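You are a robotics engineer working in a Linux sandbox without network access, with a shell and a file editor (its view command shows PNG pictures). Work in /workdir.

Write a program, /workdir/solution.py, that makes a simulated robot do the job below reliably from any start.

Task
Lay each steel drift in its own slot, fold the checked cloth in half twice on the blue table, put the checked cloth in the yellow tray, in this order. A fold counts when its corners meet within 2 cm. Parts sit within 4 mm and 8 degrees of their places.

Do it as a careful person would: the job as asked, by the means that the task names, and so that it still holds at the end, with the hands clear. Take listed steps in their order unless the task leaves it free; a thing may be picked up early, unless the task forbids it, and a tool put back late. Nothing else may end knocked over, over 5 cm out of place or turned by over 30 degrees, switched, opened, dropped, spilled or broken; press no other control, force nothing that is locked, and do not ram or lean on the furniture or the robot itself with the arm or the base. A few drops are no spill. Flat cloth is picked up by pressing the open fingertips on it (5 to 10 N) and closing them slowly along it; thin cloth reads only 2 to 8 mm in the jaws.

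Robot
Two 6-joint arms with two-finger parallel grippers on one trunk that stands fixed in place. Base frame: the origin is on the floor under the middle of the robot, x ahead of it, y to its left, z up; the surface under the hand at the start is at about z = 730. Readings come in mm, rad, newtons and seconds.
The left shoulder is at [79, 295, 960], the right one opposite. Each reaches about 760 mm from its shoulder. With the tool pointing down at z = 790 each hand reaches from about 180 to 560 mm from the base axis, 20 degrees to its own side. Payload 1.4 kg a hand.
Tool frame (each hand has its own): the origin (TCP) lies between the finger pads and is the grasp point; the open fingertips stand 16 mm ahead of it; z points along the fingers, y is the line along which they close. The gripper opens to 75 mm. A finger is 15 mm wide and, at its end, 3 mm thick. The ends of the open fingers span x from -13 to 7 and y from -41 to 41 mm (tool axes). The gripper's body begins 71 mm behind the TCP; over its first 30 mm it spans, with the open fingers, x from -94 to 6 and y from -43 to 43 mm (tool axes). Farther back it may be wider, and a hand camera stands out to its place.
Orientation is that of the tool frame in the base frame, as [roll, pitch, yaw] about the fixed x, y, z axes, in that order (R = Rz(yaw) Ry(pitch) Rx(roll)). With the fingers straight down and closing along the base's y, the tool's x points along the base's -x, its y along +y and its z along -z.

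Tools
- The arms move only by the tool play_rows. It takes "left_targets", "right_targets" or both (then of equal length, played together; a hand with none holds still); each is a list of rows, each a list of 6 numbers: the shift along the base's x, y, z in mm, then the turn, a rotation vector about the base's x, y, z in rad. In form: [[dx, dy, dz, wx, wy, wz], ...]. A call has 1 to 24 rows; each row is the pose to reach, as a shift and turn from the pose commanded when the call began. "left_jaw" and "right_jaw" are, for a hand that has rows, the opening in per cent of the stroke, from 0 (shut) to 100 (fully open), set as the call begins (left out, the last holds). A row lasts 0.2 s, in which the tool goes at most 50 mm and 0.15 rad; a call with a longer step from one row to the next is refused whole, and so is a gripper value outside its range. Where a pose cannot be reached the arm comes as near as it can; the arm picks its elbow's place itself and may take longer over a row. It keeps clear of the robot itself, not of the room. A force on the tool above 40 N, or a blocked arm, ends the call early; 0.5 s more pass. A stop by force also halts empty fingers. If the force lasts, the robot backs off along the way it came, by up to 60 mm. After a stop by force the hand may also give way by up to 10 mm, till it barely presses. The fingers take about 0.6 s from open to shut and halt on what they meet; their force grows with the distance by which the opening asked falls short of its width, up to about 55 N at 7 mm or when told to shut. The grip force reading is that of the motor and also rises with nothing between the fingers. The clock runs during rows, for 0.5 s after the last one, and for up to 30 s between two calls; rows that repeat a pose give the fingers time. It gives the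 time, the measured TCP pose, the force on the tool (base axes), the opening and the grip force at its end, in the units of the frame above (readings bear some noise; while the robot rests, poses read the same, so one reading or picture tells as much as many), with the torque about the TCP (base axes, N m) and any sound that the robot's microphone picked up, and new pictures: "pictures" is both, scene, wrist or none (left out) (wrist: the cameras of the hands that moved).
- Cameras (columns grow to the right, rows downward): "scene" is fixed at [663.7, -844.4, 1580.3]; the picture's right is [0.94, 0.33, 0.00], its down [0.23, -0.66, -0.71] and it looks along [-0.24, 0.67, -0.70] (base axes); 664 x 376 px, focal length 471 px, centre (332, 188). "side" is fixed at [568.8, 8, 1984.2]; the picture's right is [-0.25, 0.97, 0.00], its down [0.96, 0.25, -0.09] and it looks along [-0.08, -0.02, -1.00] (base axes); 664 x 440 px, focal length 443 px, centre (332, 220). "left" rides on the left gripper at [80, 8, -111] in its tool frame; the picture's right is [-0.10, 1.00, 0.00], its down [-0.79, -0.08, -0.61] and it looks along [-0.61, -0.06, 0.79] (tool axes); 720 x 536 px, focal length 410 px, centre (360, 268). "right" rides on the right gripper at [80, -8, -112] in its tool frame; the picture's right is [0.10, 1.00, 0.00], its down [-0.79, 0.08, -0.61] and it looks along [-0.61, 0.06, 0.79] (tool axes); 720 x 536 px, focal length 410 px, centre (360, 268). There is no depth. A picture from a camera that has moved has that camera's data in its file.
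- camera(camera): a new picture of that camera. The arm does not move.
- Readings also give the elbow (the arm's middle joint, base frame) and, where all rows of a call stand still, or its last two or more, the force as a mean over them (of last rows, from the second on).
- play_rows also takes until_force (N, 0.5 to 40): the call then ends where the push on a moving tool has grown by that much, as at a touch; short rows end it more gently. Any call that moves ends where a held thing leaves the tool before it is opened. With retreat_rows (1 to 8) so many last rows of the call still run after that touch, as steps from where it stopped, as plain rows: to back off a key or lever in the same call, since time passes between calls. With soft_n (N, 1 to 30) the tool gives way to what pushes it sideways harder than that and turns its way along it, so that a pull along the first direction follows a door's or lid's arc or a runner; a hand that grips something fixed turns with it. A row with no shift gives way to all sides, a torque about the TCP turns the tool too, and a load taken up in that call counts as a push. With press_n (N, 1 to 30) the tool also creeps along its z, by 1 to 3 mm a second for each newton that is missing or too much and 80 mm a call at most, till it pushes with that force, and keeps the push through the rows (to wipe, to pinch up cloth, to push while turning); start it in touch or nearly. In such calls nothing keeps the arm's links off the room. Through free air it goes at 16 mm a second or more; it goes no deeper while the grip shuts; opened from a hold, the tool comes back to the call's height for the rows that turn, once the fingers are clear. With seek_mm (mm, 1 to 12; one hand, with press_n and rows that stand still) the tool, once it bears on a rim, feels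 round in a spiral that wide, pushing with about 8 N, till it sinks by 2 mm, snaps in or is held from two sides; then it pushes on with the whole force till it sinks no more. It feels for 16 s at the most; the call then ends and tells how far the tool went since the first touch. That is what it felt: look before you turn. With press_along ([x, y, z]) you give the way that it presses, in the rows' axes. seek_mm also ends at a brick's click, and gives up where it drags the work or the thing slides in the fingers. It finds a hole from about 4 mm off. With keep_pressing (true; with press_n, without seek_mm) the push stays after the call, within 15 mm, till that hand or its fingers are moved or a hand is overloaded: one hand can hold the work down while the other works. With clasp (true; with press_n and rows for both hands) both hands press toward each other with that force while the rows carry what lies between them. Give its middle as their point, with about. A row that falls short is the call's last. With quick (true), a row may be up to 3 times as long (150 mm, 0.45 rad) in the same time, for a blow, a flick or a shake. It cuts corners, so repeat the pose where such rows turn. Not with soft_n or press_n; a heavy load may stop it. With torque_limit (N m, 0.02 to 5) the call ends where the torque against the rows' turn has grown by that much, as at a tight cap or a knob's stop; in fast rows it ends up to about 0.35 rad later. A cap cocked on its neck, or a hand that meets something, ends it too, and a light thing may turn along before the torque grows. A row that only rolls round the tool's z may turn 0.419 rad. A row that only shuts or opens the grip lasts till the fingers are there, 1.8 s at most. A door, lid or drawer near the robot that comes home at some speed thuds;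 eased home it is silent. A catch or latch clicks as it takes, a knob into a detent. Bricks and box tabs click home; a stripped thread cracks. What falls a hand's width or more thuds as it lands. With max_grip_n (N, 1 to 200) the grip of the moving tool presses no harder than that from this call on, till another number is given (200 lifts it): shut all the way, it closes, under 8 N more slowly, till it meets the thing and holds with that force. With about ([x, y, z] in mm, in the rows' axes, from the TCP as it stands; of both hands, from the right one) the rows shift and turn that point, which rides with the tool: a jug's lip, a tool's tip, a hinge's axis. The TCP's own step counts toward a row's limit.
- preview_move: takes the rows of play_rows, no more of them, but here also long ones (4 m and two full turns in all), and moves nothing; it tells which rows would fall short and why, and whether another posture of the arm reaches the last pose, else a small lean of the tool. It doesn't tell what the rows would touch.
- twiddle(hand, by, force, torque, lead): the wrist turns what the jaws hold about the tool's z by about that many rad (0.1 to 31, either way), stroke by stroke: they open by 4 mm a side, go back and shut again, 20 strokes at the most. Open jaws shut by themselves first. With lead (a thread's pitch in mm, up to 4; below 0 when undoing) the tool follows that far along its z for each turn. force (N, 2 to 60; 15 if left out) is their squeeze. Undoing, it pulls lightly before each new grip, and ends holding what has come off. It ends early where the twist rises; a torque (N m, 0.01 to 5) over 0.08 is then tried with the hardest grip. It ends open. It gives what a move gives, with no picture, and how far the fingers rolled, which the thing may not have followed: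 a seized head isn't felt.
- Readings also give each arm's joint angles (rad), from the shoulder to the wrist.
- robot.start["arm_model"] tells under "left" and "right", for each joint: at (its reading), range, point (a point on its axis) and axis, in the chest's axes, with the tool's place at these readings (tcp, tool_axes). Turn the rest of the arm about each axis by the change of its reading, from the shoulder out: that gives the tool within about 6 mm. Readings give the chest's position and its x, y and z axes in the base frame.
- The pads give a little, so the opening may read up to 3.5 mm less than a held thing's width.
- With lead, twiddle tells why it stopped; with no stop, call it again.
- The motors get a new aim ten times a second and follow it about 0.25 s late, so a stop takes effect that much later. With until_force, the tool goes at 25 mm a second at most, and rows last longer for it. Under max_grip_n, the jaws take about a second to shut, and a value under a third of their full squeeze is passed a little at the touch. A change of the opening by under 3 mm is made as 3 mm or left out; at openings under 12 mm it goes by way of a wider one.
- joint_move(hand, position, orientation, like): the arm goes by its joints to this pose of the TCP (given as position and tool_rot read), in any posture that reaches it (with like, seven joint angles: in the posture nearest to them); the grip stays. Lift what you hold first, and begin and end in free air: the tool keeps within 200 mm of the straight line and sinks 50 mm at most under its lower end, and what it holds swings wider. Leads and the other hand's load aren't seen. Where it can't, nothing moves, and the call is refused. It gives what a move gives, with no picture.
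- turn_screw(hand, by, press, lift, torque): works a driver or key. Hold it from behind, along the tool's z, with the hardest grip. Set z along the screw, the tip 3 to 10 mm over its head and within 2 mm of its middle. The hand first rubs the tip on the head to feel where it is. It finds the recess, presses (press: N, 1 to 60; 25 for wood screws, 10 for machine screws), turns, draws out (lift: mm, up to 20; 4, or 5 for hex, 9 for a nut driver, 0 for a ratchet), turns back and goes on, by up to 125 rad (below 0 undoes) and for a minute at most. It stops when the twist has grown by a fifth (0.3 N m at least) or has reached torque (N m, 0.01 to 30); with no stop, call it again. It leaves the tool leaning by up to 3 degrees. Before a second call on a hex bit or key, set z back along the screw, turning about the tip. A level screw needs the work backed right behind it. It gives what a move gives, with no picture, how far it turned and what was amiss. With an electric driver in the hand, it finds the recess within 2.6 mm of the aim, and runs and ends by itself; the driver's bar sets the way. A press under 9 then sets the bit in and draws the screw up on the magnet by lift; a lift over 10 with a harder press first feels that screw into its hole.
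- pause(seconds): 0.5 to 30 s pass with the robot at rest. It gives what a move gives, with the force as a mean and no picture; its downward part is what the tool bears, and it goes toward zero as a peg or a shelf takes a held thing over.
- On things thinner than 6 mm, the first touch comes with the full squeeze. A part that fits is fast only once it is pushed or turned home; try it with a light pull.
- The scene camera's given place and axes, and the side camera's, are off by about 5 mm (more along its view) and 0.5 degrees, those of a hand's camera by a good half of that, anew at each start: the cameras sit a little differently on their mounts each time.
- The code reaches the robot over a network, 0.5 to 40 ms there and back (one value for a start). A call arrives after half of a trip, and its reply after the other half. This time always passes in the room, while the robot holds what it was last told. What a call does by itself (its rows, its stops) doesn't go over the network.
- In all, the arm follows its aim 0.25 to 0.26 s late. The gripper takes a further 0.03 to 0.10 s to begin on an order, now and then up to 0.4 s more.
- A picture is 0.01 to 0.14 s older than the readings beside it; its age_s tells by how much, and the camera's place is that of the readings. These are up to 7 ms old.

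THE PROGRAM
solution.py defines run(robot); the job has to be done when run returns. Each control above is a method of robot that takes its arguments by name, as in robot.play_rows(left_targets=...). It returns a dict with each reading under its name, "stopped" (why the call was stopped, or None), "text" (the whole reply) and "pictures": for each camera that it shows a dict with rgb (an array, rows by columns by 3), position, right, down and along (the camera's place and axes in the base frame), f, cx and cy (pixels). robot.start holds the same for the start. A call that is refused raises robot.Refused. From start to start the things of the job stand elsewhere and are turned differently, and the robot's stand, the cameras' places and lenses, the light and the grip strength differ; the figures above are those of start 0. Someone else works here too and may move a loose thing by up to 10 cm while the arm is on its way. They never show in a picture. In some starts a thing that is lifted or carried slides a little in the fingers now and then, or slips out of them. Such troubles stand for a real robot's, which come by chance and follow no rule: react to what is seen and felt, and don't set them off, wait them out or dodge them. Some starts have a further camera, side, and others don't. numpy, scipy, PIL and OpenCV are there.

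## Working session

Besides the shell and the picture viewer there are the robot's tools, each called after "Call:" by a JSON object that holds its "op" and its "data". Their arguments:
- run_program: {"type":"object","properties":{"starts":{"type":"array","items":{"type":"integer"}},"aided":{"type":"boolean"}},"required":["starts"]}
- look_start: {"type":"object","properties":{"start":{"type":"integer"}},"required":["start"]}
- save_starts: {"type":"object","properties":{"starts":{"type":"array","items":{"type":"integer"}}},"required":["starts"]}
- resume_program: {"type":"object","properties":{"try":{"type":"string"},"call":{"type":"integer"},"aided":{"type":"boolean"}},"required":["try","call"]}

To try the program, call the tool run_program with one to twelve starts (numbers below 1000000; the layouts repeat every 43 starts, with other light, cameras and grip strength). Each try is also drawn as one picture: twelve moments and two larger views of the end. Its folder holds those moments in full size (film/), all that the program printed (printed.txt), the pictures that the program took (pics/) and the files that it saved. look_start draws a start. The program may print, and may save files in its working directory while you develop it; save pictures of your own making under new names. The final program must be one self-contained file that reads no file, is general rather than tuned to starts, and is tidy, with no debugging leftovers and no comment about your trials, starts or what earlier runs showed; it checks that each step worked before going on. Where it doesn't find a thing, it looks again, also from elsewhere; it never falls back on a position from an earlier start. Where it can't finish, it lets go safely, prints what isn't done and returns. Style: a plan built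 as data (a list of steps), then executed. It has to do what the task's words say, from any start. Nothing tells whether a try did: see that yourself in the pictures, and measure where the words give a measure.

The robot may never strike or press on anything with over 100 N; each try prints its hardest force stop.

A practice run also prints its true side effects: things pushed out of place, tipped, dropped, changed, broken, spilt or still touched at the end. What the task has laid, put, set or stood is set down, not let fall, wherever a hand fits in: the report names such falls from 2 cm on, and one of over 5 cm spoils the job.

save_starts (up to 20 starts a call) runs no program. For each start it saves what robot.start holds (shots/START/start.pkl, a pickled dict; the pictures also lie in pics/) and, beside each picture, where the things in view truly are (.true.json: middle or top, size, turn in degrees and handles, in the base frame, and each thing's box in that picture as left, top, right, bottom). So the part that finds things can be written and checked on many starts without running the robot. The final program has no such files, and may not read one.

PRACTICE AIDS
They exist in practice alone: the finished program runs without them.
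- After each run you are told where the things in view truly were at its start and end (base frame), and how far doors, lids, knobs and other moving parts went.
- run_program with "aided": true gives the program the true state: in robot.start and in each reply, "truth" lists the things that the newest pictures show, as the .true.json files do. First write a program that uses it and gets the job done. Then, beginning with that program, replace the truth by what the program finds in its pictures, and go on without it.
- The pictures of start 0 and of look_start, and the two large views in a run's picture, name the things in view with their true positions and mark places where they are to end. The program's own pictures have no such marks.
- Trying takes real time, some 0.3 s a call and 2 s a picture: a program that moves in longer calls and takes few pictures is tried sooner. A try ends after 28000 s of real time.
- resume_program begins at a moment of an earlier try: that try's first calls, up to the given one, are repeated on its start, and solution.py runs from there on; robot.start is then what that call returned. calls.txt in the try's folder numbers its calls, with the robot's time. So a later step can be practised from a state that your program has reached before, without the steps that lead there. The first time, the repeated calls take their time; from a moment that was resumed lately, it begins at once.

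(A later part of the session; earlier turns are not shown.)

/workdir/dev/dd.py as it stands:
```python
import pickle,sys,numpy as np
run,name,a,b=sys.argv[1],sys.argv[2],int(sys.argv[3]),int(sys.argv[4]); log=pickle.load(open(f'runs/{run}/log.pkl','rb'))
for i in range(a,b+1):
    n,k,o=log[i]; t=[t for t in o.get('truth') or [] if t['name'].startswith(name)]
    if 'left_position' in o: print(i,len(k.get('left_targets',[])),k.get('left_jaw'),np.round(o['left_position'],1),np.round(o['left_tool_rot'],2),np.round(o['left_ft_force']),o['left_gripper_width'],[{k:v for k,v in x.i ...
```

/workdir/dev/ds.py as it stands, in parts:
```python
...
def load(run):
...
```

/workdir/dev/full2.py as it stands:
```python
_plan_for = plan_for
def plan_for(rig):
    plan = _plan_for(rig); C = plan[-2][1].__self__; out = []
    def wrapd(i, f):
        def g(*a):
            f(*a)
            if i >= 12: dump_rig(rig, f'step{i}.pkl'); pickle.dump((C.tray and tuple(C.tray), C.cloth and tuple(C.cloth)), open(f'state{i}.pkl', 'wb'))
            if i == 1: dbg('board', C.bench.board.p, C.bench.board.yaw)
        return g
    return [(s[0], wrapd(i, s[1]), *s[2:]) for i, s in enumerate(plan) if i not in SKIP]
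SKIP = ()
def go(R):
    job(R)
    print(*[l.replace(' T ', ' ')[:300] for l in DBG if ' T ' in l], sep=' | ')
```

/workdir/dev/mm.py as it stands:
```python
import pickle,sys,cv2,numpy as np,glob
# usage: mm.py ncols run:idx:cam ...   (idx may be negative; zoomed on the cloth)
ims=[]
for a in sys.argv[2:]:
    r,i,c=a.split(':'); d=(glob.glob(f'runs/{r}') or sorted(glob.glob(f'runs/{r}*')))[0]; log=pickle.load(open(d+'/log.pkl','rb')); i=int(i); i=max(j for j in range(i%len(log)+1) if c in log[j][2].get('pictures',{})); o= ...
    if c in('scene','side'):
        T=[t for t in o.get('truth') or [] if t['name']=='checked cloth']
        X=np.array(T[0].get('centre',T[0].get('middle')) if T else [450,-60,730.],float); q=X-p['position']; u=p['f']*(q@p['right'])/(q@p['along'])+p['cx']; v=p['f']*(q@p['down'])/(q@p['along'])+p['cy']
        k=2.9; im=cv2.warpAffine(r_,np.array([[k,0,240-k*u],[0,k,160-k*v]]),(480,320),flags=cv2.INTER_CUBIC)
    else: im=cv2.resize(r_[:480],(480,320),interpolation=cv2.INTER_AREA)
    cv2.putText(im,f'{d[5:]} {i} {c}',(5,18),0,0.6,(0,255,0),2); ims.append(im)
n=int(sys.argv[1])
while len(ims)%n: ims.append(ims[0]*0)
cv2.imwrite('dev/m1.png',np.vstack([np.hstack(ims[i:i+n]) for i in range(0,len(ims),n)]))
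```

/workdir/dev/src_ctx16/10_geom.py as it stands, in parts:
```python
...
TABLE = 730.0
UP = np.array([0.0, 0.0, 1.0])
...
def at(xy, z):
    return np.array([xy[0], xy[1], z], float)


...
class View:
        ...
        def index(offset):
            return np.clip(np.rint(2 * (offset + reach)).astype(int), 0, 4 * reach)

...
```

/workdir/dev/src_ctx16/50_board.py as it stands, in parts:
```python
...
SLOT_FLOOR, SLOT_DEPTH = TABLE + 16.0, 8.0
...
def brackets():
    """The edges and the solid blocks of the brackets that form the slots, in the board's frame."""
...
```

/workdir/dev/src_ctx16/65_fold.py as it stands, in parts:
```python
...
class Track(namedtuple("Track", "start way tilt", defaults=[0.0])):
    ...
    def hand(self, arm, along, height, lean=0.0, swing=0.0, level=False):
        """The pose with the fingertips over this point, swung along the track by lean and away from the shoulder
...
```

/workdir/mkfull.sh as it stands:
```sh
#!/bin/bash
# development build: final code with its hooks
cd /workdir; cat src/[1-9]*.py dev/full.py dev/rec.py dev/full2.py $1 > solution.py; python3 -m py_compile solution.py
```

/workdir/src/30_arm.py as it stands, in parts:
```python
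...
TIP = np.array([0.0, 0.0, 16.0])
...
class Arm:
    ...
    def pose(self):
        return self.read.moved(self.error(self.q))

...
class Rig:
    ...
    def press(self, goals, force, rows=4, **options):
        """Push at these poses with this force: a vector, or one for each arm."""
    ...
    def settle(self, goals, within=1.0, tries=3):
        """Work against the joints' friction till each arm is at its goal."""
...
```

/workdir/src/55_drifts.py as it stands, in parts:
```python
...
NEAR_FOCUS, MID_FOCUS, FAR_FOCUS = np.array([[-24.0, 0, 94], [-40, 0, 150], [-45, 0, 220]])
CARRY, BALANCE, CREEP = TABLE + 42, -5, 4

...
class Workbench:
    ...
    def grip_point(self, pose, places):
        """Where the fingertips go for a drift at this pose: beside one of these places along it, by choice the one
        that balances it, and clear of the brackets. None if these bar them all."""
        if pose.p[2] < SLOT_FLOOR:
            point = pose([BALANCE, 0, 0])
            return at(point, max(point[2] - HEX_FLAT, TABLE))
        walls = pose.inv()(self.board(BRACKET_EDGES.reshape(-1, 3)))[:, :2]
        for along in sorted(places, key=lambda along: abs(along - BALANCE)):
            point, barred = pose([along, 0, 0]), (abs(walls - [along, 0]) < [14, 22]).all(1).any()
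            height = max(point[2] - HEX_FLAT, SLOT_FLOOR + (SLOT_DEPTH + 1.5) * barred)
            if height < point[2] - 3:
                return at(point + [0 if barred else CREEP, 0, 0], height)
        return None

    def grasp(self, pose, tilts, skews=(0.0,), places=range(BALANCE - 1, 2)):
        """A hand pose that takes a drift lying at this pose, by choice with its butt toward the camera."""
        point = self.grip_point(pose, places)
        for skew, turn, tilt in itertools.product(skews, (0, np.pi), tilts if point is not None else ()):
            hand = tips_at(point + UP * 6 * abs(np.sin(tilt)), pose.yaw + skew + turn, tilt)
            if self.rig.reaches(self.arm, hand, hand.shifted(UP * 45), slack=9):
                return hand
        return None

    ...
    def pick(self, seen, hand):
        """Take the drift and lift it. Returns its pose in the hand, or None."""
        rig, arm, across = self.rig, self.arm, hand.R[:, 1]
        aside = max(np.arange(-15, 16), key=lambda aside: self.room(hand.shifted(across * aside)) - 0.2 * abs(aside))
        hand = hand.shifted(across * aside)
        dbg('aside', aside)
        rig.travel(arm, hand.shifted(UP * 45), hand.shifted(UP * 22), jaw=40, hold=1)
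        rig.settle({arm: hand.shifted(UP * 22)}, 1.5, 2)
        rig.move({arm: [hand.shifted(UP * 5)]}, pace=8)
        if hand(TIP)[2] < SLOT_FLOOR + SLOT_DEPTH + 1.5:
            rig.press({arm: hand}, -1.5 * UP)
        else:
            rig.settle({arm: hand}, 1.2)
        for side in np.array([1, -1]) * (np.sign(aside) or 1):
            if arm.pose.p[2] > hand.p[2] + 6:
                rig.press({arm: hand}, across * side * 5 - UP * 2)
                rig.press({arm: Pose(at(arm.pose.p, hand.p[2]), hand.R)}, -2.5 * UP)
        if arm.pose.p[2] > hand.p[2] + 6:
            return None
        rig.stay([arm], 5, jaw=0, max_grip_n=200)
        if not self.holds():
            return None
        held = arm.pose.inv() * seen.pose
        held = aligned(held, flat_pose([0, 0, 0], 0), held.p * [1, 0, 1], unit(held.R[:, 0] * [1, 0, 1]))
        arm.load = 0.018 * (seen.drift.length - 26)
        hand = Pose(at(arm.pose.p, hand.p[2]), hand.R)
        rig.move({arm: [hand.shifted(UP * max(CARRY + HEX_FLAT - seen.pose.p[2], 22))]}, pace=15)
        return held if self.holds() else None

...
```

Call:
{"op": "run_program", "data": {"starts": [281,270], "aided": true}}

```text
start 281: the program ran to its end; ended at 503 s after 297 calls; force stops 0; side effects: none; picture: runs/119_start281/film.png
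truly, at the start (base frame, mm): long drift middle [360.0, 180.0, 738.0], turned -90.0 degrees; medium drift middle [296.0, 245.0, 738.0], turned -87.0 degrees; short drift middle [424.0, 143.0, 738.0], turned -79.0 degrees; stubby drift middle [431.0, 285.0, 738.0], turned 161.0 degrees; tiny drift middle [359.0, 59.0, 738.0], turned -1.0 degrees; checked cloth middle [464.0, -125.0, 731.0], its own corners [[308.0, 32.0, 731.0], [310.0, -283.0, 731.0], [623.0, -282.0, 731.0], [623.0, 33.0, 731.0]], 100% lying open; blue table top [545.0, -65.0, 730.0], turned -90.0 degrees; yellow tray top [386.0, -449.0, 734.0], turned -91.0 degrees; yellow tray middle [386.0, -449.0, 745.0], turned -91.0 degrees
truly, at the end (base frame, mm): long drift middle [579.0, 287.0, 754.0], turned 0.0 degrees; medium drift middle [579.0, 238.0, 754.0], turned 1.0 degrees; short drift middle [579.0, 190.0, 754.0], turned 0.0 degrees; stubby drift middle [579.0, 142.0, 754.0], turned -180.0 degrees; tiny drift middle [579.0, 95.0, 754.0], turned 0.0 degrees; checked cloth middle [387.0, -446.0, 738.0], its own corners [[461.0, -376.0, 736.0], [461.0, -369.0, 741.0], [463.0, -372.0, 742.0], [463.0, -379.0, 735.0]], 27% lying open; blue table top [545.0, -65.0, 730.0], turned -90.0 degrees; yellow tray top [386.0, -449.0, 734.0], turned -91.0 degrees; yellow tray middle [386.0, -449.0, 745.0], turned -91.0 degrees
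  102  4 (left hand): the held thing left the tool; the commanded po
  142  4 (left hand): the held thing left the tool; the commanded po
The drifts lie in their slots, and the folded cloth lies in the tray.
208 scoop jaws 2.2 2.5 behind 0.0 | 222 fold1 L -5,3,1 R -1,4,6 top 8 | 231 fold1 L 1,4,1 R 4,2,6 top 8 | 246 scoop jaws 3.9 7.0 behind 0.0 | 261 fold2 2,3,1 14,5,6 9,1,6 XY 14 ALL 16 top 27 | 276 fold2 -3,3,1 -3,15,6 0,9,6 XY 15 ALL 16 top 27 | 296 seen [ 373.9 -441. ] -0.02 [156.9 154.2] 1.03 off [-2.8  2.1] | 296 end -2,3,1 -2,10,6 0,7,7 XY 10 ALL 11 top 23

start 270: the program ran to its end; ended at 701 s after 375 calls; force stops 0; side effects: none; picture: runs/119_start270/film.png
truly, at the start (base frame, mm): long drift middle [437.0, 168.0, 738.0], turned -92.0 degrees; medium drift middle [354.0, 342.0, 738.0], turned -85.0 degrees; short drift middle [444.0, 367.0, 738.0], turned -108.0 degrees; stubby drift middle [500.0, 348.0, 738.0], turned 96.0 degrees; tiny drift middle [512.0, 120.0, 738.0], turned -132.0 degrees; checked cloth middle [602.0, -88.0, 731.0], its own corners [[433.0, 55.0, 731.0], [459.0, -252.0, 731.0], [774.0, -231.0, 731.0], [747.0, 83.0, 731.0]], 100% lying open; blue table top [595.0, -15.0, 730.0], turned -90.0 degrees; yellow tray top [562.0, -370.0, 734.0], turned -92.0 degrees
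truly, at the end (base frame, mm): long drift middle [629.0, 336.0, 754.0], turned 0.0 degrees; medium drift middle [629.0, 287.0, 754.0], turned 180.0 degrees; short drift middle [629.0, 240.0, 754.0], turned -180.0 degrees; stubby drift middle [629.0, 191.0, 754.0], turned 0.0 degrees; tiny drift middle [630.0, 146.0, 754.0], turned 7.0 degrees; checked cloth middle [563.0, -375.0, 738.0], its own corners [[642.0, -310.0, 736.0], [646.0, -306.0, 739.0], [645.0, -308.0, 741.0], [645.0, -313.0, 735.0]], 27% lying open; blue table top [595.0, -15.0, 730.0], turned -90.0 degrees; yellow tray top [562.0, -370.0, 734.0], turned -92.0 degrees; yellow tray middle [562.0, -370.0, 745.0], turned -92.0 degrees; door middle [-149.0, 522.0, 999.0], turned to 0.0 degrees (shut 0.0, open 100.0)
truly, parts that move: door turns from 0 (shut) to 100 (open) degrees: 0 at the start, 0 to 0 on the way, 0 at the end
  44  5 (left hand): the held thing left the tool; the commanded po
  110  6 (left hand): the held thing left the tool; the commanded po
  361  1 (right hand): the force on the tool changed by as much as w
The drifts lie in their slots, and the folded cloth lies in the tray.
257 scoop jaws 2.3 2.3 behind 0.0 | 271 fold1 L -4,3,3 R -1,5,9 top 10 | 280 fold1 L 1,4,2 R 5,2,8 top 9 | 295 scoop jaws 4.0 4.9 behind 0.0 | 298 fold1 L 0,4,2 R 1,0,2 top 14 | 306 fold1 L 1,4,2 R 2,0,2 top 9 | 321 scoop jaws 6.7 5.8 behind 0.0 | 335 fold2 1,3,1 12,5,5 6,3,6 XY 13 ALL 13 top 23 | 350 fold2 -3,1,1 -2,13,5 -2,6,6 XY 13 ALL 14 top 24 | 372 seen [ 556.1 -372.5] -0.08 [158.1 153.3] 1.02 off [-5.2 -2.1] | 372 end -3,3,1 1,7,4 0,5,6 XY 7 ALL 8 top 23
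```

```bash
cd /workdir; grep -E "tiny|odd" runs/119_start270/dbg.txt | cut -c1-180 | head -24; python3 - <<'E'
import pickle
log=pickle.load(open('runs/119_start270/log.pkl','rb'))
last=None
for i,(n,k,o) in enumerate(log):
    t=[t for t in o.get('truth') or [] if t['name'].startswith('tiny')]
    if t and (t[0]['centre'],t[0]['yaw'])!=last:
        last=(t[0]['centre'],t[0]['yaw']); print(i,last,t[0].get('tilt'),o['left_gripper_width'],o['left_position'],o['left_tool_rot'],o['left_ft_force'])
E
cat > dev/ends.py <<'E'
import glob,pickle,sys,numpy as np,os,re
rows=[]
for d in sorted(glob.glob('runs/*_start*')):
    if int(d[5:8])<int(sys.argv[1]) or not os.path.exists(d+'/log.pkl'): continue
    log=pickle.load(open(d+'/log.pkl','rb')); T={}
    for n,k,o in log:
        for t in o.get('truth') or []: T[t['name']]=t
    if 'blue table' not in T: continue
    tb=np.array((T['blue table'].get('top') or T['blue table']['centre'])[:2])
    for name,s in zip(('tiny','stubby','short','medium','long'),(-96,-48,0,48,96)):
        t=T.get(name+' drift')
        if t and abs(t['centre'][2]-754)<3:
            off=np.array(t['centre'][:2])-tb-[34,255+s]; yaw=(t['yaw']+90)%180-90
            if abs(off).max()<10: rows.append((name,d[5:],*off,yaw,t.get('tilt')))
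for name in ('tiny','stubby','short','medium','long'):
    r=[x for x in rows if x[0]==name]; print(name,len(r),'|yaw|',np.bincount(np.int32([abs(x[4]) for x in r])),'big',[x[1:] for x in r if abs(x[4])>=4 or np.hypot(x[2],x[3])>2.5])
E
python3 dev/ends.py 104
```

```text
34 survey 0 [('long', np.float64(1.2)), ('medium', np.float64(1.3)), ('short', np.float64(1.0)), ('tiny', np.float64(1.5)), ('stubby', np.float64(1.1))]
44 odd stopped in row 5 (left hand): the held thing left the tool; the commanded pose is now the measured one
57 survey 0 [('long', np.float64(1.0)), ('medium', np.float64(1.3)), ('short', np.float64(1.1)), ('tiny', np.float64(1.5)), ('stubby', np.float64(1.0))]
110 odd stopped in row 6 (left hand): the held thing left the tool; the commanded pose is now the measured one
123 survey 0 [('short', np.float64(1.0)), ('tiny', np.float64(1.6)), ('stubby', np.float64(1.0))]
167 hover tiny ('tiny', np.float32(0.57), np.float64(1.0))
176 ins tiny 0.59 True [-0.6  0.1 -0.  -0.7 -0.1 -0.4]
186 seated tiny 0.49 0.51 [-1.   0.3 -0. ] -0.0
194 survey 0 [('tiny', np.float64(1.4))]
196 hover tiny ('tiny', np.float32(0.54), np.float64(1.1))
196 step 6 lay the tiny drift if it lies handy
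208 seated tiny 0.51 0.57 [-0.7 -0.4  0. ] -0.01
210 seated tiny 0.61 0.61 [-0.1  3.4 -0. ] -1.1
212 hover tiny ('tiny', np.float32(0.69), np.float64(1.7))
225 seated tiny 0.68 0.68 [0.1 2.3 0. ] -0.0
225 step 11 see the tiny drift into its slot
361 odd stopped in row 1 (right hand): the force on the tool changed by as much as was asked; the commanded pose now l
0 ([512.0, 120.0, 738.0], -132.0) 0 75.1 [323.3, 227.8, 952.1] [-3.14, 0.004, -3.14] [0.5, -0.3, 0.3]
173 ([512.0, 120.0, 738.0], -134.0) 0 16.7 [516.1, 122.3, 748.2] [3.121, 0.238, 0.801] [-2.1, 1.5, 1.5]
174 ([511.0, 121.0, 779.0], -134.0) 0 16.7 [515.8, 122.9, 790.5] [3.119, 0.237, 0.801] [0.0, 0.8, -2.0]
175 ([633.0, 139.0, 780.0], -1.0) 14 16.7 [625.7, 138.5, 792.9] [-3.133, 0.532, 3.138] [1.9, -0.3, -1.1]
177 ([636.0, 144.0, 765.0], 0.0) 15 16.7 [628.0, 143.3, 776.0] [-3.131, 0.537, -3.135] [-2.9, 1.2, -0.3]
178 ([636.0, 145.0, 761.0], 0.0) 15 16.7 [626.7, 141.8, 772.6] [-3.131, 0.536, -3.136] [-0.1, -0.1, 3.1]
179 ([630.0, 145.0, 761.0], 0.0) 15 16.7 [619.8, 139.7, 771.7] [-3.129, 0.527, -3.141] [2.1, 0.1, 5.1]
180 ([628.0, 145.0, 761.0], 0.0) 14 16.7 [617.2, 139.4, 771.8] [-3.131, 0.522, 3.138] [3.3, 1.0, 1.5]
182 ([627.0, 145.0, 762.0], 0.0) 14 16.7 [618.4, 140.4, 774.0] [-3.138, 0.527, 3.14] [-2.7, 0.7, -0.6]
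183 ([630.0, 147.0, 754.0], 7.0) 0 29.9 [618.4, 140.2, 774.1] [-3.138, 0.527, 3.138] [-1.8, 0.5, 0.3]
220 ([630.0, 146.0, 754.0], 7.0) 0 0.0 [617.6, 141.2, 782.4] [-3.133, 0.445, -3.011] [-0.5, -0.1, 2.2]
tiny 34 |yaw| [30  1  1  1  0  0  0  1] big [('119_start270', np.float64(1.0), np.float64(2.0), 7.0, 0)]
stubby 32 |yaw| [23  9] big [('108_start144', np.float64(3.0), np.float64(-1.0), 0.0, 8)]
short 34 |yaw| [30  4] big [('117_start223', np.float64(2.0), np.float64(2.0), 0.0, 31)]
medium 34 |yaw| [20 14] big []
long 34 |yaw| [24 10] big []
```

```bash
cd /workdir; python3 dev/dd.py 119_start270 tiny 211 225 | cut -c1-150; awk '$1>=208 && $1<=225' runs/119_start270/dbg.txt | cut -c1-200; python3 dev/mm.py 3 119_start270:186:left 119_start270:210:left 119_start270:212:left
```

```text
211 12 100.0 [576.7 140.5 835.9] [ 3.14  0.32 -3.12] [-0.  1. -1.] 74.5 [{'centre': [630.0, 147.0, 754.0], 'yaw': 7.0, 'tilt': 0, 'foot_top_z': [746.0
212 1 None [576.7 140.4 836.1] [ 3.14  0.32 -3.12] [0. 0. 0.] 74.5 [{'centre': [630.0, 147.0, 754.0], 'yaw': 7.0, 'tilt': 0, 'foot_top_z': [746.0, 762
213 4 53.333333333333336 [612.5 140.5 799.4] [-3.14  0.43 -3.02] [ 0. -1.  0.] 39.6 [{'centre': [630.0, 147.0, 754.0], 'yaw': 7.0, 'tilt': 0, 'foot_to
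214 2 None [609.  143.  788.1] [ 3.14  0.42 -3.02] [ 2. -1. -1.] 39.6 [{'centre': [630.0, 147.0, 754.0], 'yaw': 7.0, 'tilt': 0, 'foot_top_z': [746.0, 
215 2 None [618.1 140.3 806.4] [-3.13  0.45 -3.01] [-2.  2.  0.] 39.6 [{'centre': [630.0, 147.0, 754.0], 'yaw': 7.0, 'tilt': 0, 'foot_top_z': [746.0, 
216 4 None [607.5 142.3 771.8] [ 3.14  0.41 -3.02] [-5.  2.  1.] 39.6 [{'centre': [630.0, 147.0, 754.0], 'yaw': 7.0, 'tilt': 0, 'foot_top_z': [746.0, 
217 2 None [616.  141.7 774.8] [-3.13  0.44 -3.01] [ 1. -0. -0.] 39.6 [{'centre': [630.0, 147.0, 754.0], 'yaw': 7.0, 'tilt': 0, 'foot_top_z': [746.0, 
218 2 None [609.6 141.1 772.4] [-3.14  0.42 -3.02] [ 4. -1. -1.] 39.6 [{'centre': [630.0, 147.0, 754.0], 'yaw': 7.0, 'tilt': 0, 'foot_top_z': [746.0, 
219 2 None [614.9 141.1 780.1] [-3.13  0.43 -3.02] [ 1. -0.  0.] 39.6 [{'centre': [630.0, 147.0, 754.0], 'yaw': 7.0, 'tilt': 0, 'foot_top_z': [746.0, 
220 5 0.0 [617.6 141.2 782.4] [-3.13  0.44 -3.01] [-0. -0.  2.] 0.0 [{'centre': [630.0, 146.0, 754.0], 'yaw': 7.0, 'tilt': 0, 'foot_top_z': [746.0, 76
221 2 None [617.6 139.8 783. ] [-3.13  0.45 -3.01] [-1.  0.  1.] 0.0 [{'centre': [630.0, 146.0, 754.0], 'yaw': 7.0, 'tilt': 0, 'foot_top_z': [746.0, 7
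222 4 40.0 [617.7 140.1 783.1] [-3.13  0.45 -3.01] [ 0.  0. -0.] 30.1 [{'centre': [630.0, 146.0, 754.0], 'yaw': 7.0, 'tilt': 0, 'foot_top_z': [746.0, 
223 3 None [618.  140.7 809.3] [-3.13  0.45 -3.01] [-1.  0.  0.] 30.1 [{'centre': [630.0, 146.0, 754.0], 'yaw': 7.0, 'tilt': 0, 'foot_top_z': [746.0, 
224 2 100.0 [579.3 139.9 835.3] [3.14 0.32 3.14] [ 4. -2. -0.] 74.5 [{'centre': [630.0, 146.0, 754.0], 'yaw': 7.0, 'tilt': 0, 'foot_top_z': [746.0, 76
225 1 None [579.2 140.  834.9] [3.14 0.32 3.14] [2. 0. 0.] 74.5 [{'centre': [630.0, 146.0, 754.0], 'yaw': 7.0, 'tilt': 0, 'foot_top_z': [746.0, 762.0]
208 seated tiny 0.51 0.57 [-0.7 -0.4  0. ] -0.01
210 seated tiny 0.61 0.61 [-0.1  3.4 -0. ] -1.1
212 hover tiny ('tiny', np.float32(0.69), np.float64(1.7))
212 aside 0
220 picked False 0.0
225 seated tiny 0.68 0.68 [0.1 2.3 0. ] -0.0
225 step 11 see the tiny drift into its slot
```

View /workdir/dev/m1.png

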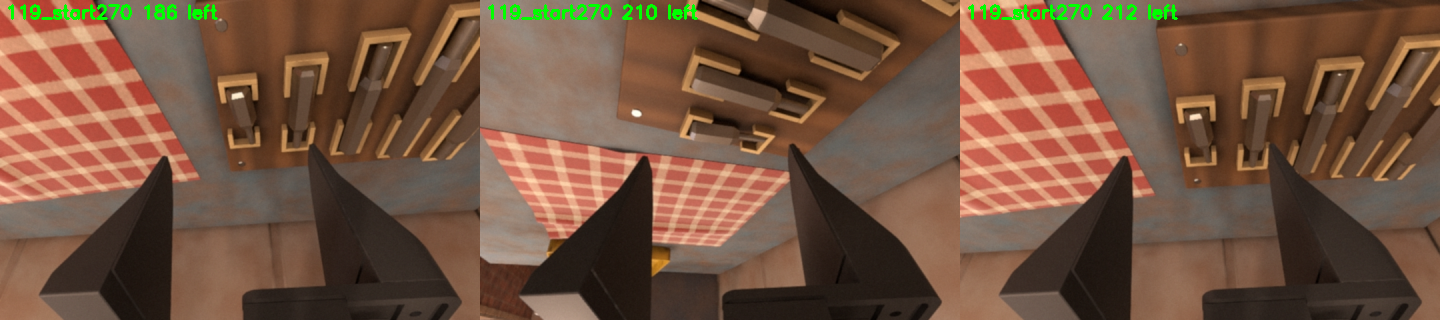

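```bash
cd /workdir; python3 - <<'E'
p='src/55_drifts.py'; s=open(p).read()
def rep(a,b):
    global s
    assert s.count(a)==1,(s.count(a),a); s=s.replace(a,b)
a=s.index("        for along in sorted(places, key=lambda along: abs(along - BALANCE)):"); b=s.index("    def grasp(self")
s=s[:a]+'''        barred, _, along = min(((abs(walls - [along, 0]) < [13, 22]).all(1).any(), abs(along - BALANCE), along)
                               for along in places)
        point = pose([along, 0, 0])
        if not barred:
            return at(point + [CREEP, 0, 0], SLOT_FLOOR)
        return at(point, OVER_BRACKETS) if point[2] > OVER_BRACKETS + 3 else None

'''+s[b:]
rep("CARRY, BALANCE, CREEP = TABLE + 42, -5, 4","CARRY, OVER_BRACKETS = TABLE + 42, SLOT_FLOOR + SLOT_DEPTH + 1.5\nBALANCE, CREEP = -5, 4")
rep("""        if hand(TIP)[2] < SLOT_FLOOR + SLOT_DEPTH + 1.5:
            rig.press({arm: hand}, -1.5 * UP)
        else:
            rig.settle({arm: hand}, 1.2)
""","""        rig.press({arm: hand}, -UP * (1.5 if hand(TIP)[2] < OVER_BRACKETS else 0.5))
""")
rep("""        that balances it, and clear of the brackets. None if these bar them all.\"\"\"""","""        that balances it, and clear of the brackets. None if these bar them all.\"\"\"""")
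rep("places=range(BALANCE - 1, 2)","places=range(BALANCE - 3, 6)")
open(p,'w').write(s)
E
sed -n '/def grip_point/,/def room/p' src/55_drifts.py; ./mkfull.sh
```

```text
    def grip_point(self, pose, places):
        """Where the fingertips go for a drift at this pose: beside one of these places along it, by choice the one
        that balances it, and clear of the brackets. None if these bar them all."""
        if pose.p[2] < SLOT_FLOOR:
            point = pose([BALANCE, 0, 0])
            return at(point, max(point[2] - HEX_FLAT, TABLE))
        walls = pose.inv()(self.board(BRACKET_EDGES.reshape(-1, 3)))[:, :2]
        barred, _, along = min(((abs(walls - [along, 0]) < [13, 22]).all(1).any(), abs(along - BALANCE), along)
                               for along in places)
        point = pose([along, 0, 0])
        if not barred:
            return at(point + [CREEP, 0, 0], SLOT_FLOOR)
        return at(point, OVER_BRACKETS) if point[2] > OVER_BRACKETS + 3 else None

    def grasp(self, pose, tilts, skews=(0.0,), places=range(BALANCE - 3, 6)):
        """A hand pose that takes a drift lying at this pose, by choice with its butt toward the camera."""
        point = self.grip_point(pose, places)
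        for skew, turn, tilt in itertools.product(skews, (0, np.pi), tilts if point is not None else ()):
            hand = tips_at(point + UP * 6 * abs(np.sin(tilt)), pose.yaw + skew + turn, tilt)
            if self.rig.reaches(self.arm, hand, hand.shifted(UP * 45), slack=9):
                return hand
        return None

    def room(self, hand):
```

```bash
cd /workdir; sed -i 's/places=range(BALANCE - 3, 6)/places=range(BALANCE - 1, 2)/' src/55_drifts.py; ./mkfull.sh
```

```text
(no output)
```

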